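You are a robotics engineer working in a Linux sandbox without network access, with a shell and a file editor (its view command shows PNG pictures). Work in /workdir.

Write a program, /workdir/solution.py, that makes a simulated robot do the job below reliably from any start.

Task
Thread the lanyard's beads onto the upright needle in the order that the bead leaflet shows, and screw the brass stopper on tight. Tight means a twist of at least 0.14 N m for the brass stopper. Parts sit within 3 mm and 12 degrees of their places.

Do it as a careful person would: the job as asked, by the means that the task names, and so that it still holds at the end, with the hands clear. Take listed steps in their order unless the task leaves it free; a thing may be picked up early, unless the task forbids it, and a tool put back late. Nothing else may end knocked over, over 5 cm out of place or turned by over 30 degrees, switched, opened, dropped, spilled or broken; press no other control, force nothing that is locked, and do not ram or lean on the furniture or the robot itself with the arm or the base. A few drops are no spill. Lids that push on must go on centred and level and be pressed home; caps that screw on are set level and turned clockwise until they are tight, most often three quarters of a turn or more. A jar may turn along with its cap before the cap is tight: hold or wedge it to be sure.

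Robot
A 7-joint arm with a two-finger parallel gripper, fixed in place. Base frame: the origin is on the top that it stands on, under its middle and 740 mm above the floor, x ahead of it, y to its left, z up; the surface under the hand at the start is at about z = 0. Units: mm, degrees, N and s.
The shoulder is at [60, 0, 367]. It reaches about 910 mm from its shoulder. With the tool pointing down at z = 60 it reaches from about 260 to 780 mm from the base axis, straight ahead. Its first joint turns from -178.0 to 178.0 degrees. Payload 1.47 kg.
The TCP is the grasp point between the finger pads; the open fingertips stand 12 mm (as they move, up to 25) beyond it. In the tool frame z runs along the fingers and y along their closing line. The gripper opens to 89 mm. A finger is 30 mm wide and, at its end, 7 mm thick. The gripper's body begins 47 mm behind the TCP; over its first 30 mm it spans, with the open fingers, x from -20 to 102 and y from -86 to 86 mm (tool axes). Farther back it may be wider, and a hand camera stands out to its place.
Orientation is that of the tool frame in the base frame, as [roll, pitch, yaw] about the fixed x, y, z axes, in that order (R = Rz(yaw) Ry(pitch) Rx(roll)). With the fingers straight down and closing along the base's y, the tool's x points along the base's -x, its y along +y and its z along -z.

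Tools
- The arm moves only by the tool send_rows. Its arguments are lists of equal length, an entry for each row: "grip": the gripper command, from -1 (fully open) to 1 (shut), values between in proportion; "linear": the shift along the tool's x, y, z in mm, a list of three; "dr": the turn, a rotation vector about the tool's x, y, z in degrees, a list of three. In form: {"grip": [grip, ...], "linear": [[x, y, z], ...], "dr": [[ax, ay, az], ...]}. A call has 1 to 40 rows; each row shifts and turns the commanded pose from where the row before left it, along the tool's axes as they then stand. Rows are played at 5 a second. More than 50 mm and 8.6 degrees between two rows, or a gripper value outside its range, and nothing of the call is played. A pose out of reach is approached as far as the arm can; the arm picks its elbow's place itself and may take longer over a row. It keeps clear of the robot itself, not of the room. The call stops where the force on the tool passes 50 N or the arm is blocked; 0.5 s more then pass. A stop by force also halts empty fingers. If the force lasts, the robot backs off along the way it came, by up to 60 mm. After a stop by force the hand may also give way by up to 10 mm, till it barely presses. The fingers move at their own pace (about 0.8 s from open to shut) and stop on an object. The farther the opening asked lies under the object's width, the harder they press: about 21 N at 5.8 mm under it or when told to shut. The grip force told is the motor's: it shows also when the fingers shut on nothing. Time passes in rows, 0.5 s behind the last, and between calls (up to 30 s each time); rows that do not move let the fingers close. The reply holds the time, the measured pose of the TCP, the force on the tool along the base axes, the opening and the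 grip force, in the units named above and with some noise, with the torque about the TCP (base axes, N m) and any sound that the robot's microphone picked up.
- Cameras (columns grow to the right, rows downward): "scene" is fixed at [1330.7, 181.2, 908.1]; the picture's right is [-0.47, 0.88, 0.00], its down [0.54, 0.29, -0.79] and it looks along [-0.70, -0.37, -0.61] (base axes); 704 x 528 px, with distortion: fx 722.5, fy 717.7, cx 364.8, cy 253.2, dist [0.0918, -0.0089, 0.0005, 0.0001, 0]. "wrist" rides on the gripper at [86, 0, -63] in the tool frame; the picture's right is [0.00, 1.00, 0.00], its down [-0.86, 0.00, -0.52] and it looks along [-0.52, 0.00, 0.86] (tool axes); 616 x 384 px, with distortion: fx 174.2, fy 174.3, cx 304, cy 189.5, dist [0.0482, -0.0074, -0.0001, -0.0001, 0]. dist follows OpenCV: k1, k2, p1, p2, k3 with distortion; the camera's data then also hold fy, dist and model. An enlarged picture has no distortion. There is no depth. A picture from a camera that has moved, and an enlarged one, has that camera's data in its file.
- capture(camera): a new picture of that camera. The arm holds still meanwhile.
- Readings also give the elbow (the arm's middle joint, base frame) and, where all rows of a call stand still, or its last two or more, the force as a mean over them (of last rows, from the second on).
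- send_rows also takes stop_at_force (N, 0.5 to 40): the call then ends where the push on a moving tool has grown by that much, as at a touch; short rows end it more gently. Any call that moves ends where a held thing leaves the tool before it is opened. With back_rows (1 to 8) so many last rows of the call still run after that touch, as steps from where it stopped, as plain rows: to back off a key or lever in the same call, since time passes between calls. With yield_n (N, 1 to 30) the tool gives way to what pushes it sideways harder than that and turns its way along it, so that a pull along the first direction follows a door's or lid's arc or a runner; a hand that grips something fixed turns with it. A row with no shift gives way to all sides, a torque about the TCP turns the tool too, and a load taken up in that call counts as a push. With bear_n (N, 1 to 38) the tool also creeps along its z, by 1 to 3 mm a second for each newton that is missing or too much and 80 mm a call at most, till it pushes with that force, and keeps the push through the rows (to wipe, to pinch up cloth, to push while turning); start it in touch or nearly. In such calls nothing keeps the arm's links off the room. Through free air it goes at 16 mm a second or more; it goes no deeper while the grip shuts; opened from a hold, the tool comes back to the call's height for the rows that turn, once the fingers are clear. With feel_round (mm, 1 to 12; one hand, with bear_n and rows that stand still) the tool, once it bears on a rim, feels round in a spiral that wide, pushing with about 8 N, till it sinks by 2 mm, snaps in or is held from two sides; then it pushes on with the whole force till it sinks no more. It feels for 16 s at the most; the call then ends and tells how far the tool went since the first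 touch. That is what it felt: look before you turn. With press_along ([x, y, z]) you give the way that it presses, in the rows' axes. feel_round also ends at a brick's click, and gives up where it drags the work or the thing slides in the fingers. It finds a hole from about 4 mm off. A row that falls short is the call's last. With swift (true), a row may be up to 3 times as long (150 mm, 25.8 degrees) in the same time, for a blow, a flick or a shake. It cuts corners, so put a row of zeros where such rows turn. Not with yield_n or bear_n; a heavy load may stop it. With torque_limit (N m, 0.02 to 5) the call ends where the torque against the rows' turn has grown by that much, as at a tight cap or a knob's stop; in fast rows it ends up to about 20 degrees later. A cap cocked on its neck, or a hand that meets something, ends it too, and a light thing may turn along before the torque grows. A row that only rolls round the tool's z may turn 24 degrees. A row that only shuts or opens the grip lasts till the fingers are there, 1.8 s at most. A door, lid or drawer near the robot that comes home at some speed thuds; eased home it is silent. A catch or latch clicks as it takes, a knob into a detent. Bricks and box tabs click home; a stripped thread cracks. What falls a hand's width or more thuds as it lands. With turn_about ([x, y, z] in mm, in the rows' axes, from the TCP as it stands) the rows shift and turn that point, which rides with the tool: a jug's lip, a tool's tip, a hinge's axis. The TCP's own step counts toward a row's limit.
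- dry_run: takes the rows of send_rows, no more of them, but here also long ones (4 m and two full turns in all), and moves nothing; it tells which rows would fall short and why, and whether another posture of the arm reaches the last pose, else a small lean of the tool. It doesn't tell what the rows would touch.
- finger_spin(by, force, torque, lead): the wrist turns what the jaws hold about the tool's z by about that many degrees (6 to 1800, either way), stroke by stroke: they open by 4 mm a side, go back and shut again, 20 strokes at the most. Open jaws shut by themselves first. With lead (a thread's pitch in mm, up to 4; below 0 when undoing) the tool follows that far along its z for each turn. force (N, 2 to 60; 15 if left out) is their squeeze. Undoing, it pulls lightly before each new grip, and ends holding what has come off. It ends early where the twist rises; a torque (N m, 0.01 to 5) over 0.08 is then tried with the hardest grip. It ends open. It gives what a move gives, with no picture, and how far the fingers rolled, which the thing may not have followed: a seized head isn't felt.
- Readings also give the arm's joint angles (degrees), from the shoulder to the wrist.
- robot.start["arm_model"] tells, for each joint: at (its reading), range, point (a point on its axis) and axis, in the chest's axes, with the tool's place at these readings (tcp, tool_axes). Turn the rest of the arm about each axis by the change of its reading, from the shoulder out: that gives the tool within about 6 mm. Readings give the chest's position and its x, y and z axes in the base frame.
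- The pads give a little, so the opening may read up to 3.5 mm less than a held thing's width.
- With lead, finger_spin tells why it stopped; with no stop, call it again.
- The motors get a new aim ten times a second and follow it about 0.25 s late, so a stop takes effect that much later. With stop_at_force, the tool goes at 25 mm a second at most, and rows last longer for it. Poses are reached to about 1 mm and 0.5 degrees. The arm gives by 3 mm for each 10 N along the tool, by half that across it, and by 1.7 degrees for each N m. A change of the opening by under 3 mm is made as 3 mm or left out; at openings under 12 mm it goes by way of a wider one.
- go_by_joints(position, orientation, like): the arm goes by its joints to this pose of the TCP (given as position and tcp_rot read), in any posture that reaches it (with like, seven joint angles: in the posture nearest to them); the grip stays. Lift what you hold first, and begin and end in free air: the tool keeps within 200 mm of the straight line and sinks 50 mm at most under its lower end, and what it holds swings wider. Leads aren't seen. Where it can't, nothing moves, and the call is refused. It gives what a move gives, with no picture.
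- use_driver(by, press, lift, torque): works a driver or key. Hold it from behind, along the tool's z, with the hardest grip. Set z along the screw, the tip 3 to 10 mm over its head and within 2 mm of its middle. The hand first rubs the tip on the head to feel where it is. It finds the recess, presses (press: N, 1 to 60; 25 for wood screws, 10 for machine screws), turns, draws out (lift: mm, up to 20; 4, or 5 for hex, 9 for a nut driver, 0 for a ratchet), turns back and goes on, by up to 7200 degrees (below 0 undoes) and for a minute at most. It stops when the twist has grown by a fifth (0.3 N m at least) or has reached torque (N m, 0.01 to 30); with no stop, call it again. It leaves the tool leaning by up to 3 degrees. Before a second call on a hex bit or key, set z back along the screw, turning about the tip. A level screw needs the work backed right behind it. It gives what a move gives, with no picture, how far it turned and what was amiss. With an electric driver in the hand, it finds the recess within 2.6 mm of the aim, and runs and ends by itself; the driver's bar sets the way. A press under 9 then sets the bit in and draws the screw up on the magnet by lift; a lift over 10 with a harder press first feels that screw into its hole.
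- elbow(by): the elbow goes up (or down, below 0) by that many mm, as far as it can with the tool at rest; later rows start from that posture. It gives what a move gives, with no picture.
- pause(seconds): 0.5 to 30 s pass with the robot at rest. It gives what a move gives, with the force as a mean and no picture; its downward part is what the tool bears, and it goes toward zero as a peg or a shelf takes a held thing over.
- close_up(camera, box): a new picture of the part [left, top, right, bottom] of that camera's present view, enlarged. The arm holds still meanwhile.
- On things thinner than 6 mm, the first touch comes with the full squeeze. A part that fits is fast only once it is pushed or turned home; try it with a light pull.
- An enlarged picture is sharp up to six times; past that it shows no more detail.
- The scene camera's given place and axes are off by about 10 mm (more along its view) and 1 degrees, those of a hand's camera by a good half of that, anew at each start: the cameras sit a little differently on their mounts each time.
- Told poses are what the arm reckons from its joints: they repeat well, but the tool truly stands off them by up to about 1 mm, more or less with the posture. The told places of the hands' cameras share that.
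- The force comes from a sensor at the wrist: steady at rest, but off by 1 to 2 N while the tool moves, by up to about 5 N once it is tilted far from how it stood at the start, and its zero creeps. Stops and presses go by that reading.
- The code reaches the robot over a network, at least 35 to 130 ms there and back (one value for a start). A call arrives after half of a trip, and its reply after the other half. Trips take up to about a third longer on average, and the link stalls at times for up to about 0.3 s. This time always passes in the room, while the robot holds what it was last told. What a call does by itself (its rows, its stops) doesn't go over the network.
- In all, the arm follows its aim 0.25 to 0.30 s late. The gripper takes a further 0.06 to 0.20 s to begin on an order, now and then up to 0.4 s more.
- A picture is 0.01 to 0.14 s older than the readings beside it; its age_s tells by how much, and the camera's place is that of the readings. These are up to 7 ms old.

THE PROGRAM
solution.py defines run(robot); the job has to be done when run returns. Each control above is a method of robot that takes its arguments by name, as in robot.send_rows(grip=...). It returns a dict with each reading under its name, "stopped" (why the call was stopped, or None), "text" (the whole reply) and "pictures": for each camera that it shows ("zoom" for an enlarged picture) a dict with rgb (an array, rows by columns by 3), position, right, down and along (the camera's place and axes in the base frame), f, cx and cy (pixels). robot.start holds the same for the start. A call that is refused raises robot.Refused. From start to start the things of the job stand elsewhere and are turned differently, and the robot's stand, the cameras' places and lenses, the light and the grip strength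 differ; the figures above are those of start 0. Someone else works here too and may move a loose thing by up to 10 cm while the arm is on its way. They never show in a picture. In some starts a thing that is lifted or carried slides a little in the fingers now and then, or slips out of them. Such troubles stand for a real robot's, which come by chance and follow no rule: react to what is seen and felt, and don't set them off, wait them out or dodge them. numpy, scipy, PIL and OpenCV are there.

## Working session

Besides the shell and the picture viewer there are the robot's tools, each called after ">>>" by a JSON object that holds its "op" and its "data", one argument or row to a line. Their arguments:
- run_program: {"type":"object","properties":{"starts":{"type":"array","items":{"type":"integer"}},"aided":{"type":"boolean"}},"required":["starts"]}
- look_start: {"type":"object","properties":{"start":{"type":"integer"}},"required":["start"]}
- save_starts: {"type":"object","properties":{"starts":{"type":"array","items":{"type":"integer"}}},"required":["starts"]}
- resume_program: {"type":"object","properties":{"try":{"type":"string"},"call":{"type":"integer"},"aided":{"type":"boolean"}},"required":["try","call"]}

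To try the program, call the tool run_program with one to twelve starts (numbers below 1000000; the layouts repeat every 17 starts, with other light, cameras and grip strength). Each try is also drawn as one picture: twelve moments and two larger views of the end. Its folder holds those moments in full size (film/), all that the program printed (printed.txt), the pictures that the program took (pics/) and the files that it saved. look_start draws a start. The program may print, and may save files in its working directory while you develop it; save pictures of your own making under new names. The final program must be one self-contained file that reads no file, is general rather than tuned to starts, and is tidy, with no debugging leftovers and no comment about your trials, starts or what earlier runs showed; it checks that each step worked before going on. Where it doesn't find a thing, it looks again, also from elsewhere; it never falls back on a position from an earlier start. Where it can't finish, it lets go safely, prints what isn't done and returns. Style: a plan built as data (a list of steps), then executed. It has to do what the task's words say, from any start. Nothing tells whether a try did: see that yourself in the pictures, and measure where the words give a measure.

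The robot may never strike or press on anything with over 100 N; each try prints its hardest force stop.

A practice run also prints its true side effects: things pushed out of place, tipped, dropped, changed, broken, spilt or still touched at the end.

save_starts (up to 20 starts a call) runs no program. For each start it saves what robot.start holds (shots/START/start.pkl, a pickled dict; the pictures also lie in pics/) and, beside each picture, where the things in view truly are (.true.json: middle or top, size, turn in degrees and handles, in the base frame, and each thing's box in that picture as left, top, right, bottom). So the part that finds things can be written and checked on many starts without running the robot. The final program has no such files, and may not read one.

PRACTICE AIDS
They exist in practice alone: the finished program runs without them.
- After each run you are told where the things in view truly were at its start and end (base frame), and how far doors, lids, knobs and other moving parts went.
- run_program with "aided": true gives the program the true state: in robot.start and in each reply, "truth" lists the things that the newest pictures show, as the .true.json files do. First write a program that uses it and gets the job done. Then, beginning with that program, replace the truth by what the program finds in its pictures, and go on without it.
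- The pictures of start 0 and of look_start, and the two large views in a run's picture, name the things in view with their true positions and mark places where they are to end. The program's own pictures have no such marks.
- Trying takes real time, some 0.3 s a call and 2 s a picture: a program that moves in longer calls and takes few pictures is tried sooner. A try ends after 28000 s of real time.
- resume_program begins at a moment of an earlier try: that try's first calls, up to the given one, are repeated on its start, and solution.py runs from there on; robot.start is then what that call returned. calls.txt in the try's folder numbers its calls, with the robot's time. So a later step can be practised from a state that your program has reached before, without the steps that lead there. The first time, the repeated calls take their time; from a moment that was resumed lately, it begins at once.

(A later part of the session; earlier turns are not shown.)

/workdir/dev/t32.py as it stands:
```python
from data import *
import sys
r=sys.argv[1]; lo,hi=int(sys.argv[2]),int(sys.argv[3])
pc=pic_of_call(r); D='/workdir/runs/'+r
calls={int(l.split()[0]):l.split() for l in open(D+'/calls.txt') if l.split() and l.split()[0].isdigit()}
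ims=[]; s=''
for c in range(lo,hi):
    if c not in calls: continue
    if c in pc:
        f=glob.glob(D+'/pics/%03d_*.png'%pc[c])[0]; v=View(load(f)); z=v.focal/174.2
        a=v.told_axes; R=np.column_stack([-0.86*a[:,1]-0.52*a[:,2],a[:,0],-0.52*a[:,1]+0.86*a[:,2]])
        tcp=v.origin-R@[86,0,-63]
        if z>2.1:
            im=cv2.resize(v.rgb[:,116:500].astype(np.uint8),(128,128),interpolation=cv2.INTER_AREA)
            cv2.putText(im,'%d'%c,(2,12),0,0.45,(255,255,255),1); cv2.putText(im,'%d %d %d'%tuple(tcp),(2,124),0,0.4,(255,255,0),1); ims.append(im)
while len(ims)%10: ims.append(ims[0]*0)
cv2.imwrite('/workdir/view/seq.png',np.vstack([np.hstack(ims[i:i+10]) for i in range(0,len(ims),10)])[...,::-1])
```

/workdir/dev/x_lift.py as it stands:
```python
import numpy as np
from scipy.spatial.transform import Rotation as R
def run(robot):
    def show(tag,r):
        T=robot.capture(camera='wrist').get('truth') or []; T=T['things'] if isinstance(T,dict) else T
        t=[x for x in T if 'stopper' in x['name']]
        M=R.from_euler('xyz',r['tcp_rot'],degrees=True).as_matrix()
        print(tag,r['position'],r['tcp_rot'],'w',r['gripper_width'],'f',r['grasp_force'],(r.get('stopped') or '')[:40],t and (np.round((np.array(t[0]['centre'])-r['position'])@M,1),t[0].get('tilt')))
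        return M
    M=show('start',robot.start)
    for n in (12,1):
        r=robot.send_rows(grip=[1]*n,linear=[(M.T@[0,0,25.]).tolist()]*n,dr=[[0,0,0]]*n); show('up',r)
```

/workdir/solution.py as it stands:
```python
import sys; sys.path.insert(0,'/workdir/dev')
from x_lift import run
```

```bash
cd /workdir/dev; cp final_v1.py ../solution.py; python3 t32.py 029_start305 44 112; sed -n '44,112p' ../runs/029_start305/calls.txt | awk '{printf "%s:%s:%s ", $1,$2,substr($4,1,2)} END{print ""}'; ls ../runs/029_start305/film
```

```text
44:60.4:se 45:60.4:cl 46:66.5:se 47:66.5:cl 48:69.5:se 49:71.2:se 50:71.2:cl 51:75.0:se 52:75.1:cl 53:75.1:cl 54:77.5:se 55:77.5:cl 56:78.4:se 57:79.3:se 58:88.2:se 59:96.8:se 60:102.2:se 61:106.1:se 62:106.1:cl 63:106.2:cl 64:109.8:se 65:109.9:cl 66:113.5:se 67:113.6:cl 68:115.8:se 69:118.5:go 70:121.3:se 71:121.4:cl 72:122.4:se 73:124.4:se 74:125.8:se 75:126.8:se 76:128.6:se 77:134.1:se 78:134.1:cl 79:135.5:se 80:137.7:se 81:138.9:se 82:140.5:se 83:140.6:cl 84:141.8:se 85:144.2:se 86:147.1:se 87:148.7:se 88:151.3:se 89:151.3:cl 90:153.5:se 91:153.6:cl 92:154.5:se 93:156.5:se 94:158.1:se 95:159.1:se 96:160.7:se 97:164.9:se 98:165.0:cl 99:166.2:se 100:168.4:se 101:169.7:se 102:170.7:se 103:172.1:se 104:173.9:se 105:174.0:cl 106:176.2:se 107:176.2:cl 108:177.1:se 109:179.1:se 110:180.5:se 111:181.5:se 112:183.1:se 
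00_0s.png
01_27s.png
02_44s.png
03_75s.png
04_110s.png
05_142s.png
06_170s.png
07_211s.png
08_265s.png
09_332s.png
10_389s.png
11_580s.png
```

View /workdir/view/seq.png

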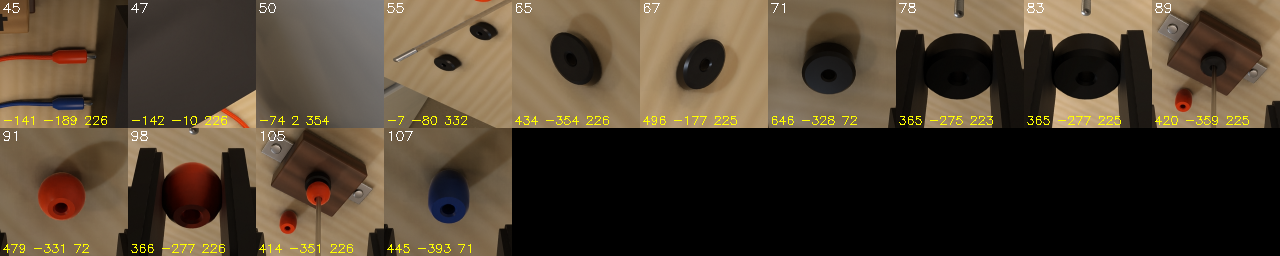

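```bash
cd /workdir; wc -l src/*.py; cat src/a_base.py
```

```text
  270 src/a_base.py
  196 src/b_view.py
  133 src/c_find.py
  297 src/d_shape.py
  131 src/e_leaflet.py
  266 src/f_plan.py
  633 src/g_job.py
 1926 total
"""Thread the lanyard's beads on the needle as the leaflet shows, then screw the stopper tight.

Lengths are mm, angles degrees and forces N, in the base frame unless a name says otherwise.
"""
from copy import copy
from dataclasses import dataclass, replace
from functools import cached_property
from itertools import chain, product

import cv2
import numpy as np
from scipy.ndimage import gaussian_filter1d, maximum_filter1d
from scipy.optimize import least_squares, linear_sum_assignment
from scipy.spatial.transform import Rotation

UP = np.array([0.0, 0.0, 1.0])
STILL = [0.0, 0.0, 0.0]

# The arm and its hand.
SHOULDER = np.array([60.0, 0.0, 367.0])
UPPER_ARM, FOREARM = 297.7, 351.2
WRIST_BACK, WRIST_ASIDE = 247.0, 76.0
LINK_RADIUS, FOREARM_BULGE = 50.0, 60.0
FULL_OPENING = 88.8
FINGER_TIP, FINGER_HALF_WIDTH = 25.7, 15.5
MAX_SPIN, MOST_KNOCKS = 160.0, 4
SHARPEST_ZOOM = 6.0
CLEAR_OF_HAND = 0.72
MOUNT_DOUBT = np.array([4.0, 4.0, 8.0, 0.6, 0.6, 0.6])

# The needle, its block and the leaflet.
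NEEDLE_TOP, NEEDLE_RADIUS = 174.3, 2.0
BLOCK_HALF, BLOCK_TOP = np.array([35.0, 30.0]), 20.0
TABS_HALF, TABS_TOP = np.array([58.0, 13.0]), 7.0
BOARD_WIDTH, BOARD_HEIGHT, BOARD_LEAN, BOARD_DEPTH = 420.0, 297.0, 27.0, 193.0

TIGHTENING_TORQUE, THREAD_PITCH = 0.2, 0.7
LOW_HEIGHT, TRAVEL_HEIGHT, SURVEY_HEIGHT = 85.0, 226.0, 370.0


class Failure(Exception):
    """The job cannot be carried on."""


class Mishap(Failure):
    """A try went wrong, and another one may be made."""


class Dropped(Mishap):
    """The held part has left the fingers."""


# ---------------------------------------------------------------- geometry

def unit(vectors):
    vectors = np.asarray(vectors, float)
    return vectors / np.linalg.norm(vectors, axis=-1, keepdims=True)


def heading(angle):
    return np.array([np.cos(np.radians(angle)), np.sin(np.radians(angle)), 0.0])


def bearing(vector):
    return np.degrees(np.arctan2(vector[1], vector[0]))


def off_upright(vector):
    """The angle from straight up."""
    return np.degrees(np.arccos(np.clip(unit(vector)[2], -1, 1)))


def wrap(angle, period=360.0):
    return (angle + period / 2) % period - period / 2


def turn(axis, angle):
    return Rotation.from_rotvec(np.asarray(axis, float) * angle, degrees=True).as_matrix()


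def at_height(point, z):
    return np.array([point[0], point[1], z], float)


def apart(a, b):
    """Distance along the table."""
    return float(np.hypot(a[0] - b[0], a[1] - b[1]))


@dataclass(frozen=True)
class Pose:
    """A TCP pose with the closing line level.

    yaw is the bearing of the hand's camera side; lean swings the fingertips toward that side.
    """
    position: np.ndarray
    yaw: float
    lean: float = 0.0

    @property
    def rotation(self):
        return turn(UP, self.yaw) @ np.diag([1.0, -1.0, -1.0]) @ turn((0, 1, 0), self.lean)

    @property
    def spin(self):
        """The yaw counted from the arm's own direction, which is about the last joint's angle."""
        return wrap(self.yaw - bearing(self.position - SHOULDER))

    def shifted(self, shift):
        return replace(self, position=self.position + shift)

    def raised_to(self, z):
        return replace(self, position=at_height(self.position, z))

    def wrist_points(self):
        """The middles of the hand's link, the wrist and the elbow, or None when out of reach."""
        along = self.rotation[:, 2]
        hand = self.position - WRIST_BACK * along
        outward = unit(at_height(hand - SHOULDER, 0.0))
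        aside = unit(np.cross(np.cross(UP, outward), along))
        wrist = hand + WRIST_ASIDE * aside
        span = np.linalg.norm(wrist - SHOULDER)
        if not 165 < span < UPPER_ARM + FOREARM - 8 or abs(self.spin) > MAX_SPIN:
            return None
        line = (wrist - SHOULDER) / span
        foot = (span ** 2 + UPPER_ARM ** 2 - FOREARM ** 2) / (2 * span)
        elbow = SHOULDER + foot * line + np.sqrt(UPPER_ARM ** 2 - foot ** 2) * unit(UP - line * line[2])
        forearm = unit(wrist - elbow)
        folded = forearm @ aside > 0 and forearm @ along < 0.1
        return None if folded else np.array([hand, wrist, elbow])

    def elbow_up_joints(self):
        """Joint angles of the plain posture with the arm in one upright plane."""
        _, wrist, elbow = self.wrist_points()
        upper = off_upright(elbow - SHOULDER) * np.sign((elbow - SHOULDER)[:2] @ (wrist - SHOULDER)[:2])
        fore = off_upright(wrist - elbow)
        second, fourth = upper - 10.2, fore - upper + 22.9
        return [bearing(self.position - SHOULDER), second, 0.0, fourth, 0.0,
                180.0 - self.lean - second - fourth, -self.spin]


def radial_pose(position, spin=0.0, lean=0.0):
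    return Pose(np.asarray(position, float), bearing(position - SHOULDER) + spin, lean)


def within_reach(point, z, nearest=300.0, farthest=635.0):
    """The nearest place at that height over which the hand can stand upright."""
    outward = at_height(point - SHOULDER, 0.0)
    return at_height(SHOULDER + unit(outward) * np.clip(np.linalg.norm(outward), nearest, farthest), z)


# ---------------------------------------------------------------- the arm

class Arm:
    """Moves the robot between poses and keeps its newest reading."""

    def __init__(self, robot):
        self.robot = robot
        self.reading = robot.start
        self.grip = -1.0
        self.holding = False
        self.knocks = 0

    @property
    def position(self):
        return np.array(self.reading["position"], float)

    @property
    def rotation(self):
        return Rotation.from_euler("xyz", self.reading["tcp_rot"], degrees=True).as_matrix()

    @property
    def pose(self):
        side, line, along = self.rotation.T
        return Pose(self.position, bearing(line) + 90.0, np.degrees(np.arctan2(side[2], -along[2])))

    @property
    def opening(self):
        return self.reading["gripper_width"]

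    @property
    def twisted(self):
        """Whether the arm has strayed far from the plain elbow-up posture."""
        joints = self.reading["joint angles"]
        return abs(joints[2]) > 52 or abs(joints[4]) > 70

    def play(self, poses, rest=0, **options):
        """Passes through the poses, one a row. Returns why the arm stopped, or None."""
        position, rotation = self.position, self.rotation
        linear, dr = [], []
        for pose in poses:
            swing = Rotation.from_matrix(rotation.T @ pose.rotation).as_rotvec(degrees=True)
            count = 1 + int(np.linalg.norm(swing) / 8.5)
            linear += [(rotation.T @ (pose.position - position)).tolist()] + [STILL] * (count - 1)
            dr += [(swing / count).tolist()] * count
            position, rotation = pose.position, pose.rotation
        return self.send(linear + [STILL] * rest, dr + [STILL] * rest, **options)

    def send(self, linear, dr, **options):
        for first in range(0, len(linear), 40):
            rows = slice(first, first + 40)
            self.reading = self.robot.send_rows(grip=[self.grip] * len(linear[rows]),
                                                linear=linear[rows], dr=dr[rows], **options)
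            stopped = self.reading["stopped"]
            if self.holding and (self.opening < 10 or "left the tool" in (stopped or "")):
                raise Dropped("it slipped out of the fingers")
            if stopped and (not options or "blocked" in stopped or "its limit" in stopped):
                self.knocks += 1
                raise (Mishap if self.knocks < MOST_KNOCKS else Failure)(f"the arm was {stopped}")
            if stopped:
                return stopped
        return None

    def way_to(self, goal, start=None, step=40.0):
        """Poses on the straight line to the goal, turning the way that the last joint allows."""
        start = start or self.pose
        swing = wrap(bearing(goal.position - SHOULDER) - bearing(start.position - SHOULDER))
        yaw, lean = swing + goal.spin - start.spin, goal.lean - start.lean
        shift = goal.position - start.position
        count = int(max(1, np.ceil(np.linalg.norm(shift) / step), np.ceil(np.hypot(yaw, lean) / 7.5)))
        return [Pose(start.position + shift * t, start.yaw + yaw * t, start.lean + lean * t)
                for t in np.arange(1, count + 1) / count]

    def move(self, goal, step=40.0, rest=0, **options):
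        return self.play(self.way_to(goal, step=step), rest, **options)

    def pass_through(self, corners, step, rest=0):
        """Goes from corner to corner, with a row's halt at each so that none is cut."""
        start, poses = self.pose, []
        for corner in corners:
            way = self.way_to(corner, start, step)
            if len(way) > 1 or np.linalg.norm(corner.position - start.position) > 2 or corner is corners[-1]:
                poses += poses[-1:] + way
                start = corner
        self.play(poses, rest)

    def nudge(self, shift, step=40.0, rest=0, **options):
        """Shifts the commanded pose without turning it."""
        count = int(max(1, np.ceil(np.linalg.norm(shift) / step)))
        row = (self.rotation.T @ shift / count).tolist()
        return self.send([row] * count + [STILL] * rest, [STILL] * (count + rest), **options)

    def set_opening(self, width, wait=True):
        self.grip = float(np.clip(1 - 2 * width / FULL_OPENING, -1, 1))
        if wait:
            self.nudge(np.zeros(3), rest=2)

    def close(self):
        self.set_opening(0.0)

    def spin(self, by):
        """Screws on what is between the fingers and rolls the open hand back. Returns whether it turned hard."""
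        yaw, joint = self.pose.yaw, self.reading["joint angles"][-1]
        self.reading = self.robot.finger_spin(by=by, force=20, torque=TIGHTENING_TORQUE, lead=THREAD_PITCH)
        tight = "torque" in (self.reading["stopped"] or "")
        self.set_opening(max(self.opening + 4, 36.0))
        rolled = self.reading["joint angles"][-1] - joint
        rolled += wrap(yaw - self.pose.yaw - rolled)
        count = 1 + int(abs(rolled) / 20)
        self.send([STILL] * count, [[0.0, 0.0, -rolled / count]] * count)
        return tight

    def unfold_to(self, goal):
        """Goes by the joints into the plain elbow-up posture, or else by rows in the present one."""
        orientation = Rotation.from_matrix(goal.rotation).as_euler("xyz", degrees=True).tolist()
        try:
            self.reading = self.robot.go_by_joints(position=goal.position.tolist(), orientation=orientation,
                                                   like=[float(angle) for angle in goal.elbow_up_joints()])
        except self.robot.Refused:
            self.move(goal, step=25.0)
```

```bash
cd /workdir; sed -n 1,420p src/g_job.py
```

```text
# ---------------------------------------------------------------- the job

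# Where to look down from: outward and to the left of a place, and the hand's spin.
SURVEY_STATIONS = ((-70.0, 120.0, 90.0), (60.0, 100.0, 0.0), (60.0, -100.0, 0.0), (-70.0, -120.0, -90.0))
# Rounds of looks at the needle's tip: pairs of a spin and a step aside, the last look's spin, how far to search.
NEEDLE_ROUNDS = ((((-100, 0), (100, 0), (0, 70), (0, -70)), 0, 9.0),
                 (((-50, -60), (50, 60)), 20, 12.0),
                 (((-130, 0), (130, 0)), -20, 15.0))
# How far beside the needle's tip to aim at each try, along the tool's x and y.
ENTRY_OFFSETS = ((0.0, 0.0), (-1.5, 0.0), (0.0, 1.5), (0.0, -1.5), (1.3, 0.0), (-1.5, 1.8), (-1.5, -1.8))
HOVER, HELD_DEPTH, OUTWARD_GIVE, PUSH_GIVE = 45.0, 19.0, 0.7, 1.2
TOUCH_FORCE, PUSH_FORCE = 3.0, 4.5
ATTEMPTS, RELAYS = 14, 6


@dataclass
class Search:
    """Where a part is to be looked for first, and the grasps that have been tried on it."""
    near: np.ndarray
    tried: list


class Job:
    def __init__(self, robot):
        self.robot, self.arm = robot, Arm(robot)
        self.camera = HandCamera(self.arm)
        self.wood = self.bench = self.hold = self.needle_yaw = None
        self.landmarks, self.wanted, self.table_heights = [], [], []

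    # ------------------------------------------------------------ moving about

    def travel(self, goal, rest=0):
        """Goes to a pose over the lowest way that is clear.

        The arm first takes its plain posture high above if it is twisted, or if the wrist is going to be low.
        """
        arm, bench = self.arm, self.bench
        obstacles = bench.obstacles(without=self.hold and self.hold.part)
        if arm.twisted or goal.lean > 25 and goal.position[2] < LOW_HEIGHT:
            arm.move(arm.pose.raised_to(SURVEY_HEIGHT), step=25.0)
            arm.unfold_to(radial_pose(within_reach(goal.position, SURVEY_HEIGHT)))
        for height in (LOW_HEIGHT, TRAVEL_HEIGHT, SURVEY_HEIGHT):
            start, end = (pose.raised_to(max(pose.position[2], height)) for pose in (arm.pose, goal))
            crossing = arm.way_to(end, start, step=15.0)
            if all(bench.behind_leaflet_foot(pose.position) < 20 and bench.clearance(pose, arm.opening, obstacles) > 10
                   for pose in crossing):
                break
        arm.pass_through([start, end, goal], 25.0 if self.hold else 40.0, rest)
        if arm.twisted and np.linalg.norm(arm.position - goal.position) > 8:
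            raise Mishap("the arm fell short of its goal")

    def view_from(self, points, rate, places):
        """Goes to the best rated pose over those places from which the points can be seen."""
        bench, obstacles, now = self.bench, self.bench.obstacles(), self.arm.pose
        poses = [radial_pose(place, spin, lean) for place in places for spin in range(-135, 136, 15)
                 for lean in (0, 15, 30) if lean * abs(spin) < 1400]
        poses = [pose for pose in poses if self.camera.sees(pose, points).all()]
        for pose in sorted(poses, key=lambda pose: rate(self.camera.placed(pose).origin) + pose.lean / 60
                           + apart(pose.position, now.position) / 800 + abs(pose.spin - now.spin) / 300):
            if bench.behind_leaflet_foot(pose.position) < -30 and bench.clearance(pose, FULL_OPENING, obstacles) > 15:
                self.travel(pose, rest=1)
                return
        raise Mishap("there is no place to look from")

    def look_at(self, point, earlier=()):
        """A close-up of something on the table, from another side than the earlier views."""
        def rate(eye):
            toward = unit(eye - point)
            nearest = max([toward @ unit(view.origin - point) for view in earlier], default=0.0)
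            return abs(off_upright(toward) - 32) / 20 + 6 * max(0, nearest - 0.68) + 3 * self.bench.hides(eye, point)

        places = at_height(point, TRAVEL_HEIGHT) + lattice([-270, -270, 0], [270, 270, 0], 60.0)
        self.view_from(point[None], rate, places)
        return self.camera.around(point, 30.0)

    def look_down(self, place, spin):
        """Two pictures that together show the table around a place."""
        pose = radial_pose(within_reach(place, SURVEY_HEIGHT), spin)
        if self.bench:
            self.travel(pose, rest=1)
        else:
            self.arm.move(pose, rest=1)
        return [self.camera.part(np.array([column, 0.29]) * self.camera.size, 2.0) for column in (0.31, 0.68)]

    def stations_around(self, place, spread=1.0):
        outward = bearing(place - SHOULDER)
        return [(place + spread * (out * heading(outward) + left * heading(outward + 90)), spin)
                for out, left, spin in SURVEY_STATIONS]

    # ------------------------------------------------------------ getting to know the table

    def first_sight_of_block(self):
        """Where the needle's block roughly is."""
        pictures, facing = self.robot.start["pictures"], bearing(self.arm.position - SHOULDER)
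        for swing in (0, 45, -45, 90, -90, None):
            for view in (View(pictures["scene"]), View(pictures["wrist"])):
                found = find_block(view, table_colour([view]))
                if found:
                    yield found[0]
            if swing is not None:
                self.arm.unfold_to(radial_pose(at_height(SHOULDER + 330 * heading(facing + swing), SURVEY_HEIGHT + 50)))
                pictures = {name: self.robot.capture(camera=name)["pictures"][name] for name in ("scene", "wrist")}

    def survey(self):
        for guess in self.first_sight_of_block():
            self.arm.unfold_to(radial_pose(within_reach(guess, SURVEY_HEIGHT + 40)))
            views = [view for station in self.stations_around(guess) for view in self.look_down(*station)]
            self.wood = table_colour(views)
            sightings = [sighting for view in views for sighting in sight_parts(view, self.wood)]
            self.landmarks = [(group, 8.0, 2.0, 0.6) for group in grouped(sightings, 28.0) if len(group) > 1]
            if len(self.landmarks) < 4:
                continue
            calibrate(self.camera.mount, self.landmarks)
            blocks = [block for block in (find_block(view, self.wood) for view in views) if block]
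            if len(blocks) < 2:
                continue
            middle, yaws = np.median([block[0] for block in blocks], axis=0), np.array([block[1] for block in blocks])
            board = find_board(views, self.wood, middle)
            if board:
                self.bench = Bench(middle, yaws[0] + np.median(wrap(yaws - yaws[0], 90)), board, views, self.wood)
                self.note(sightings)
                return
        raise Failure("the needle and the leaflet were not found")

    def note(self, sightings):
        """Adds the things sighted to the loose parts, unless they are known or are no parts."""
        bench = self.bench
        for group in sorted(grouped(sightings, 14.0), key=lambda group: (group[0].family == "black", -len(group))):
            place, family = middle_of(group), group[0].family
            drawn = -5 < bench.behind_leaflet_foot(place) and all(bench.hides(one.view.origin, place) for one in group)
            on_tab = bench.over_block(place, TABS_HALF, 4.0) and not bench.over_block(place, BLOCK_HALF)
            threaded = any(one.miss(at_height(bench.needle, z)) < 9
                           for one in group for z in np.arange(BLOCK_TOP, bench.stack_top, 5.0))
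            known = any(apart(part.place, place) < 14 for part in bench.parts)
            if not (drawn or threaded or known or (on_tab and family == "black")):
                bench.parts.append(Part(family, place))

    def measure_needle(self):
        """Finds the needle's tip from several sides, which also settles the camera's mount.

        The last look has the tip where a held part will be, so that the camera errs alike on both.
        """
        bench, views = self.bench, []
        tip = at_height(bench.needle, NEEDLE_TOP - NEEDLE_RADIUS)

        def cluttered(pose):
            eye = self.camera.placed(pose).origin
            behind = [eye + (point - eye) * eye[2] / (eye[2] - point[2])
                      for point in (tip, pose.raised_to(TRAVEL_HEIGHT).position - HELD_DEPTH * UP)]
            parts = sum(apart(part.place, place) < 40 for part in bench.parts for place in behind)
            return round(parts + sum(1 - bench.bare_share(place, 40) for place in behind), 1)

        def look(spin, aside, z):
            poses = [radial_pose(at_height(tip, z), spin + change) for change in (0, 15, -15, 30, -30)]
            self.travel(min((pose.shifted(aside * pose.rotation[:, 1]) for pose in poses), key=cluttered), rest=2)
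            views.append(self.camera.around(tip, 14.0))

        def sight(within):
            return [Sighting("tip", find_needle_tip(view, tip, within), view) for view in views]

        for stations, last_spin, within in NEEDLE_ROUNDS:
            for spin, aside in stations:
                look(spin, aside, TRAVEL_HEIGHT)
            tip = calibrate(self.camera.mount, self.landmarks + [(sight(within), tip[2], 0.5, 0.15)])[-1]
            look(last_spin, 0, tip[2] + HELD_DEPTH)
            seen = sight(2.0)
            tip = calibrate(self.camera.mount, self.landmarks + [(seen, NEEDLE_TOP - NEEDLE_RADIUS, 0.5, 0.15)])[-1]
            places = np.array([one.view.on_plane(one.pixel, tip[2])[0] for one in seen])
            agree = np.linalg.norm(places - tip, axis=1) < 0.6
            if agree[-1] and agree.sum() >= 4:
                bench.needle, self.needle_yaw = at_height(places[-1], 0.0), self.arm.pose.yaw
                return
            tip = at_height(bench.needle, NEEDLE_TOP - NEEDLE_RADIUS)
        raise Failure("the needle's tip was not found")

    def read_badges(self, slant):
        """What the beads on the leaflet look like, in their order; None for those that cannot be read."""
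        board = self.bench.board
        badges = np.array([badge_points(board, panel) for panel in BEAD_PANELS])
        normal = unit(np.cross(board.points(0, 1) - board.points(0, 0), board.points(1, 0) - board.points(0, 0)))

        def rate(eye):
            return -4000 * ((eye - badges) @ normal / ((eye - badges) ** 2).sum(1)).min()

        places = lattice([-240, slant - 40, SURVEY_HEIGHT], [-60, slant + 40, SURVEY_HEIGHT], 40.0)
        extent = board.points(*lattice([60, 10], [410, 130], 400.0).T)
        self.view_from(extent, rate, board.foot + places @ turn(UP, board.back).T)
        likenesses = {}
        for columns in ((0, 1, 2), (3, 4)):
            panels = [panel for panel in BEAD_PANELS if panel % PANELS_IN_A_ROW in columns]
            corners = [badge_points(board, panel, *lattice([-22, -22], [22, 22], 44.0).T) for panel in panels]
            view = self.camera.around(np.concatenate(corners), 0.0)
            likenesses.update({panel: read_badge(view, board, panel) for panel in panels})
        return [likenesses[panel] for panel in BEAD_PANELS]

    def size_up(self, part):
        """The clearest likeness of a part, from several sides if it is in doubt; None if nothing is there."""
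        def rate(eye):
            return max(0, abs(off_upright(eye - part.place) - 28) - 2) / 8 + 3 * self.bench.hides(eye, part.place)

        pose = self.arm.pose
        if not self.camera.sees(pose, part.place, 25.0) or rate(self.camera.placed(pose).origin) > 0.9:
            self.view_from(part.place + lattice([-40, -40, 0], [40, 40, 0], 80.0), rate,
                           part.place * [1, 1, 0] + lattice([-240, -240, 300], [240, 240, 300], 80.0))
        views, findings = [], []
        while len(views) < 3 and all(likeness.certainty < 0 for likeness, _ in findings):
            views.append(self.look_at(part.place, views) if views else self.camera.around(part.place, 25.0))
            outline = outline_near(views[-1], part.family, part.place, 15.0, self.wood)
            if outline is None:
                break
            findings.append(likeness_of(outline, part.family, self.wood))
        return max(findings, key=lambda finding: finding[0].certainty, default=None)

    def take_stock(self):
        """Reads the leaflet and finds a part for each of its pictures."""
        bench, sized = self.bench, {}
        for slant, spread in ((0, 0.0), (50, 1.4), (-50, 0.6), (0, 1.8)):
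            if spread:
                for station in self.stations_around(bench.needle, spread):
                    self.glance(*station)
            drawn = self.read_badges(slant) + [Likeness("yellow", {STOPPER: 0.1})]
            waiting = list(bench.parts)
            while waiting:
                part = min(waiting, key=lambda part: apart(part.place, self.camera.placed(self.arm.pose).origin))
                waiting.remove(part)
                sized[part] = self.size_up(part)
            bench.parts = [part for part in bench.parts if sized[part]]
            pairs = all(drawn) and pair_up(drawn, [sized[part][0] for part in bench.parts])
            if pairs:
                for index, item in pairs:
                    part = bench.parts[index]
                    part.item, part.fit = item, sized[part][1][item.shape]
                    part.place = part.fit.centre
                self.wanted = [item for _, item in pairs]
                return
        raise Failure("the parts on the table could not be matched with the leaflet")

    def glance(self, place, spin=0.0):
        """Looks down on a place, keeping in front of the leaflet, and notes the parts around it."""
        too_far = max(0.0, self.bench.behind_leaflet_foot(place) + 40)
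        views = self.look_down(place - too_far * heading(self.bench.board.back), spin)
        self.note([sighting for view in views for sighting in sight_parts(view, self.wood)])

    # ------------------------------------------------------------ finding a part

    def examine(self, part):
        """Looks at a part from several sides to learn its pose. Forgets it if it is not there."""
        bench, views, seen, fit = self.bench, [], [], None
        items = [item for item in self.wanted if item.family == part.family]
        shapes = {item.shape for item in items}
        while len(views) < 4 and (len(seen) < 2 or len(seen) < 3 and fit.tilt > 0):
            views.append(self.look_at(part.place, views))
            outline = outline_near(views[-1], part.family, part.place, 22.0, self.wood)
            if outline is None and not seen:
                break
            if outline:
                seen.append(outline)
                part.place = outline.view.on_plane(outline.middle, part.place[2])[0]
            if len(seen) > 1:
                guess = crossing_point(seen)
                fit = min((fit_any_way(shape, seen, guess, resting_on(bench.ground_at(guess))) for shape in shapes),
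                          key=lambda fit: fit.score)
        if fit is None or fit.misfit > 0.45:
            bench.forget(part)
            return
        colours = [colour_within(outline, part.family, self.wood) for outline in seen]
        alike = [item for item in items if item.shape is fit.shape]
        part.item = max(alike, key=lambda item: colours.count(item.colour))
        part.fit, part.place = fit, fit.centre

    def searches(self, near):
        """Takes one look after another, ever farther from a place, and notes the parts that each shows."""
        needle = self.bench.needle
        stations = [(near, 0.0), *self.stations_around(needle), None, *self.stations_around(needle, 2.2), None]
        for station in stations:
            if station:
                self.glance(*station)
            else:
                self.note(self.sight_from_afar())
            yield

    def sight_from_afar(self):
        """What the fixed camera shows, shifted so that the block is where it belongs."""
        view = View(self.robot.capture(camera="scene")["pictures"]["scene"])
        wood = table_colour([view])
        block = find_block(view, wood)
        if block and apart(block[0], self.bench.needle) < 40:
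            view.told_origin += at_height(self.bench.needle - block[0], 0.0)
        return sight_parts(view, wood)

    def locate(self, item, near):
        """A part that is the item, with its pose. Before a second search, its likes are put in doubt."""
        def candidates():
            parts = [part for part in self.bench.parts
                     if part.item == item or part.item is None and part.family == item.family]
            return sorted(parts, key=lambda part: (part.item is None, apart(part.place, near)))

        for _ in range(2):
            for _ in chain([None], self.searches(near)):
                while candidates():
                    part = candidates()[0]
                    if part.fit:
                        return part
                    self.examine(part)
            for part in self.bench.parts:
                if part.family == item.family:
                    part.item = part.fit = None
        raise Failure(f"the {item} was not found")

    # ------------------------------------------------------------ handling a part

    def touch_down(self, pose, slack):
        """Sinks straight to a pose until something is touched. Returns how far above the pose that was."""
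        arm = self.arm
        if not arm.move(pose.shifted(slack * UP), step=5.0, stop_at_force=TOUCH_FORCE + 1):
            arm.move(pose.shifted(-6 * UP), step=1.2, stop_at_force=TOUCH_FORCE)
        return arm.position[2] - pose.position[2]

    def confirm(self, part):
        """A part's pose after a last look from close by."""
        old, part.fit = part.fit, None
        view, ground = self.camera.around(old.centre, 24.0), resting_on(self.bench.ground_at(old.centre))
        frames = old.frame @ frames_from(range(-8, 9, 2), [0], [0])
        patch = outline_near(view, part.family, old.centre, 20.0, self.wood)
        for outline, tolerance in ((patch, 0.3), (outline_about(view, old.shape, old.frame, old.centre), 0.25)):
            fit = outline and best_fit(old.shape, [outline], frames, old.centre, ground)
            if fit and fit.misfit < tolerance and apart(fit.centre, old.centre) < 5:
                part.place = fit.centre
                return fit
        if patch is None:
            self.bench.forget(part)
            raise Mishap("it is no longer there")
        raise Mishap("it is not where it was")

    def pick(self, part, grasp):
        """Takes a part, and returns how it lay."""
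        arm, old = self.arm, part.fit
        arm.set_opening(grasp.opening, wait=False)
        self.travel(grasp.pose_at(old).shifted(HOVER * UP), rest=1)
        fit = self.confirm(part)
        if fit.shape.has_flats and fit.tilt == 0:
            grasp = replace(grasp, yaw=grasp.yaw + wrap(bearing(fit.frame[:, 0]) - bearing(old.frame[:, 0])))
        pose = grasp.pose_at(fit)
        closing = (FINGER_TIP - finger_tip(grasp.opening)) * np.cos(np.radians(grasp.lean))
        arm.move(pose.shifted((HOVER - 10) * UP))
        table = self.touch_down(pose.shifted(-(FINGER_LIFT + closing) * UP), 4.0)
        if table > 3.5:
            raise Mishap("a finger came down on something")
        self.table_heights.append(table)
        arm.move(pose.shifted(table * UP), rest=1)
        arm.close()
        width = fit.shape.reach(fit.frame, pose.rotation[:, 1]) * 2
        if not min(width, fit.shape.width) - 3.5 < arm.opening < width + 2:
            arm.set_opening(grasp.opening)
            raise Mishap("the fingers did not close on it")
        centre = (fit.centre + (table - np.median(self.table_heights)) * UP - arm.position) @ arm.rotation
        self.hold = Hold(part, fit.shape, centre * [1, 0, 1], arm.rotation.T @ fit.frame)
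        arm.holding = True
        return fit

    def let_go(self):
        self.arm.holding = False
        self.arm.set_opening(max(self.arm.opening, self.hold.shape.width) + 13)
        self.hold = None

    def put_down(self, lean, spin):
        """Sets the held part on a free spot, or on another one if the table is not felt there."""
        arm, hold, spoilt = self.arm, self.hold, []
        for _ in range(3):
            pose = choose_spot(self.bench, hold, lean, spin, arm.position, spoilt)
            if pose is None:
                raise Failure("there is no free spot on the table")
            self.travel(pose.shifted(25 * UP))
            if -4.5 < self.touch_down(pose.shifted(np.median(self.table_heights) * UP), 5.0) < 8:
                break
            spoilt.append(hold.centre_at(pose))
        arm.nudge(0.5 * UP)
        hold.part.place, hold.part.fit = at_height(hold.centre_at(arm.pose), 8.0), None
        self.let_go()
        if lean > 45:
            self.travel(replace(pose, lean=20.0).raised_to(TRAVEL_HEIGHT))

    def relay(self, grasp, fit):
        """Sets the held part down where, and so that, it can be taken better."""
        if grasp.purpose == "erect":
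            self.put_down(min(grasp.lean + fit.tilt, STEEPEST_LEAN), 0.0)
        else:
            lying = wrap(grasp.yaw - bearing(fit.axis)) if 0 < fit.tilt < 150 and grasp.lean == 0 else 0.0
            self.put_down(grasp.lean, float(np.clip(lying, -120, 120)))

    def measure_hold(self, pose):
        """The way from the TCP to the held part's middle, seen against another background if need be."""
        arm, hold = self.arm, self.hold
        for aside in (0.0, 80.0):
            self.travel(pose.shifted(aside * pose.rotation[:, 1]), rest=1)
            expected, frame = hold.centre_at(arm.pose), arm.rotation @ hold.frame
            outline = outline_about(self.camera.around(expected, 20.0), hold.shape, frame, expected, 0.66 * arm.opening)
            fit = outline and fit_in_hand(hold.shape, outline, expected, frame, arm.rotation[:, 1])
            if fit and fit.misfit < 0.25 and fit.tilt == 0 and np.linalg.norm(fit.centre - expected) < 2.0:
                return fit.centre - arm.position
        raise Mishap("it has shifted in the fingers")

    def bring_over_needle(self):
        """Carries the held part over the needle, with any flats in line with the block.

        Returns the pose in which the part's underside is centred on the tip.
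        """
        hold, bench, yaw = self.hold, self.bench, self.needle_yaw
        if hold.shape.has_flats:
            flat = bearing(Pose(bench.needle, yaw).rotation @ hold.frame[:, 0])
            yaw += wrap(bench.block_yaw - flat, 60.0)
        above = Pose(at_height(bench.needle, TRAVEL_HEIGHT), yaw)
        to_part = self.measure_hold(above)
        if apart(self.arm.position, above.position) > 5:
            self.travel(above)
        return above.raised_to(NEEDLE_TOP + hold.shape.half_height).shifted(-to_part)

    def sink_to(self, z, step):
```

```bash
cd /workdir; sed -n 420,640p src/g_job.py
```

```text
    def sink_to(self, z, step):
        """Goes down to a height in gentle pushes, for as long as each push gains some way."""
        arm = self.arm
        for _ in range(6):
            before = arm.position[2]
            if before < z + 1 or not arm.nudge((z - before) * UP, step, stop_at_force=PUSH_FORCE) \
                    or arm.position[2] > before - 0.5:
                break

    def enter(self, depth):
        """Lowers the held part so deep onto the needle, aiming a little aside each time that it does not go on.

        A part that meets the tip too soon hangs lower in the fingers than was thought.
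        Returns the TCP's height at which the part's underside is level with the tip.
        """
        arm = self.arm
        for offset in ENTRY_OFFSETS:
            level = self.bring_over_needle()
            aim = level.rotation[:, :2] @ offset - OUTWARD_GIVE * heading(bearing(level.position - SHOULDER))
            arm.move(level.shifted(aim + 3 * UP), step=12.0, rest=1)
            self.sink_to(level.position[2] - depth, 1.5)
            above = arm.position[2] - level.position[2]
            if above < 2 - depth:
                return level.position[2]
            if above > 0.3:
                self.hold = self.hold.lowered(above + PUSH_GIVE)
        raise Mishap("it did not go onto the needle")

    def on_needle(self, item):
        """Whether the item is seen as the top of the stack."""
        bench = self.bench
        centre = at_height(bench.needle, bench.stack_top + item.shape.half_height)
        aside = max(0.0, 0.7 * (TRAVEL_HEIGHT + 63 - centre[2]) - 86)
        poses = [Pose(at_height(bench.needle, TRAVEL_HEIGHT), self.needle_yaw + change)
                 for change in (0, 70, -70, 110, -110)]
        poses = [pose.shifted(aside * pose.rotation[:, 0]) for pose in poses]
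        for pose in sorted(poses, key=lambda pose: pose.wrist_points() is None)[:3]:
            self.travel(pose, rest=1)
            if seen_on_needle(self.camera.around(centre, 24.0), item, centre, self.wood):
                return True
        return False

    def slide_on(self):
        """Leads the held bead down the needle, as far as the stack and the palm allow, and lets it go."""
        level = self.enter(9.0)
        self.sink_to(max(level - (NEEDLE_TOP - self.bench.stack_top) + 4, NEEDLE_TOP - 34), 5.0)
        self.let_go()

    def start_thread(self):
        """Sets the held stopper on the needle and gives it its first turn."""
        self.enter(5.5)
        self.arm.nudge(-5 * UP, step=1.0, stop_at_force=TOUCH_FORCE)
        self.hold, self.arm.holding = None, False
        self.arm.spin(360)

    def fetch(self, item, search):
        """Gets the item into the fingers, upright and ready for the needle, by way of the table if need be."""
        for _ in range(RELAYS):
            part = self.locate(item, search.near)
            grasp = choose_grasp(self.bench, part, search.tried)
            if grasp is None:
                raise Failure(f"there is no room to take the {item}")
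            search.tried.append(grasp)
            fit = self.pick(part, grasp)
            if grasp.purpose == "thread":
                return part
            self.relay(grasp, fit)
            search.near, search.tried = part.place, []
        raise Mishap("it does not come to stand upright")

    def mount(self, item, put_on):
        """Gets the item onto the needle, starting over whenever something goes wrong on the way."""
        bench = self.bench
        search, upset, left_on_needle = Search(bench.needle, []), False, False
        for _ in range(ATTEMPTS):
            try:
                if upset:
                    self.recover()
                    upset = False
                if not left_on_needle:
                    part = self.fetch(item, search)
                    put_on()
                    bench.forget(part)
                    left_on_needle = True
                if self.on_needle(item):
                    bench.stack_top += 2 * item.shape.half_height
                    self.wanted.remove(item)
                    return
                left_on_needle = False
                raise Mishap("it is not on the needle")
            except Mishap as mishap:
                print(f"  {item}: {mishap}")
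                search.near, upset = self.arm.position, True
                left_on_needle |= isinstance(mishap, Dropped) and apart(search.near, bench.needle) < 8
        raise Failure(f"the {item} could not be put on")

    def stopper_gap(self):
        """How far the stopper stands above the top bead, or None where it cannot be made out."""
        seat = at_height(self.bench.needle, self.bench.stack_top - STOPPER.half_height)
        for change in (0, 60, -60):
            self.travel(Pose(at_height(seat, TRAVEL_HEIGHT), self.needle_yaw + change), rest=1)
            outline = outline_near(self.camera.around(seat, 24.0), BRASS_STOPPER.family, seat, 12.0, self.wood)
            fit = outline and fit_upright(STOPPER, [outline], seat, standing_over(seat))
            if fit and fit.misfit < 0.5:
                return fit.centre[2] - seat[2]
        return None

    def tighten(self):
        """Turns the stopper until it takes the torque and sits on the top bead."""
        arm, bench = self.arm, self.bench
        underside = bench.stack_top - 2 * STOPPER.half_height
        for _ in range(6):
            arm.set_opening(STOPPER.width + 14)
            self.travel(Pose(at_height(bench.needle, underside + FINGER_TIP + 3.0), self.needle_yaw), rest=1)
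            if not arm.spin(1080):
                continue
            gap = self.stopper_gap()
            if gap is not None and gap < 0.5:
                return
            print("  the stopper turns hard but is not seen to be seated")
        raise Failure("the stopper did not come tight")

    def empty_hand(self):
        """Frees the needle if the fingers have shut on it, and sets down anything else that is in the hand."""
        arm = self.arm
        on_needle = apart(arm.position, self.bench.needle) < 20 and arm.position[2] < NEEDLE_TOP + FINGER_TIP + 2
        if self.hold and on_needle and arm.opening < 10:
            self.let_go()
        for _ in range(2):
            arm.holding = False
            if self.hold and arm.opening > 1.5:
                try:
                    self.put_down(0.0, 0.0)
                except Mishap as mishap:
                    print(f"  {mishap}")

    def recover(self):
        """Empties the hand after a mishap and looks at the table around where it happened."""
        bench, place = self.bench, self.arm.position
        self.empty_hand()
        if self.hold is None:
            self.glance(place)
            return
        lost = self.hold.part
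        bench.forget(lost)
        known = list(bench.parts)
        self.glance(self.arm.position)
        if any(part.family == lost.family and part not in known for part in bench.parts):
            self.hold = None
        else:
            self.put_down(0.0, 0.0)

    def withdraw(self):
        """Leaves the hand open and high above the table."""
        arm = self.arm
        if arm.grip > 0:
            arm.holding = False
            arm.set_opening(40.0)
        arm.move(arm.pose.raised_to(max(arm.position[2], 300.0)))
        arm.set_opening(FULL_OPENING)


# ---------------------------------------------------------------- the plan

@dataclass(frozen=True)
class Step:
    text: str
    action: object
    arguments: tuple = ()


def preparation(job):
    return [Step("find the needle, the leaflet and the loose parts", job.survey),
            Step("measure the needle's tip", job.measure_needle),
            Step("read the leaflet and match the parts with it", job.take_stock)]


def assembly(job):
    return [*(Step(f"thread the {item}", job.mount, (item, job.slide_on)) for item in job.wanted[:-1]),
            Step("set the brass stopper on the thread", job.mount, (BRASS_STOPPER, job.start_thread)),
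            Step("screw the brass stopper tight", job.tighten)]


def carry_out(step):
    """Does a step, and once more if something goes wrong that may not do so again."""
    print(step.text)
    try:
        step.action(*step.arguments)
    except Mishap as mishap:
        print(f"  {mishap}")
        step.action(*step.arguments)


def execute(plan):
    """Carries out the steps in their order. Returns whether all of them were done."""
    for index, step in enumerate(plan):
        try:
            carry_out(step)
        except Exception as error:
            print(f"Stopped: {error}. Not done: " + "; ".join(left.text for left in plan[index:]))
            return False
    return True


def run(robot):
    job = Job(robot)
    done = execute(preparation(job))
    if not done:
        print("No bead is threaded and the stopper is not on.")
    done = done and execute(assembly(job))
    if job.hold:
        execute([Step("set down what is in the hand", job.empty_hand)])
    if execute([Step("take the hand clear", job.withdraw)]) and done:
        print("The beads are threaded and the stopper is tight.")
```

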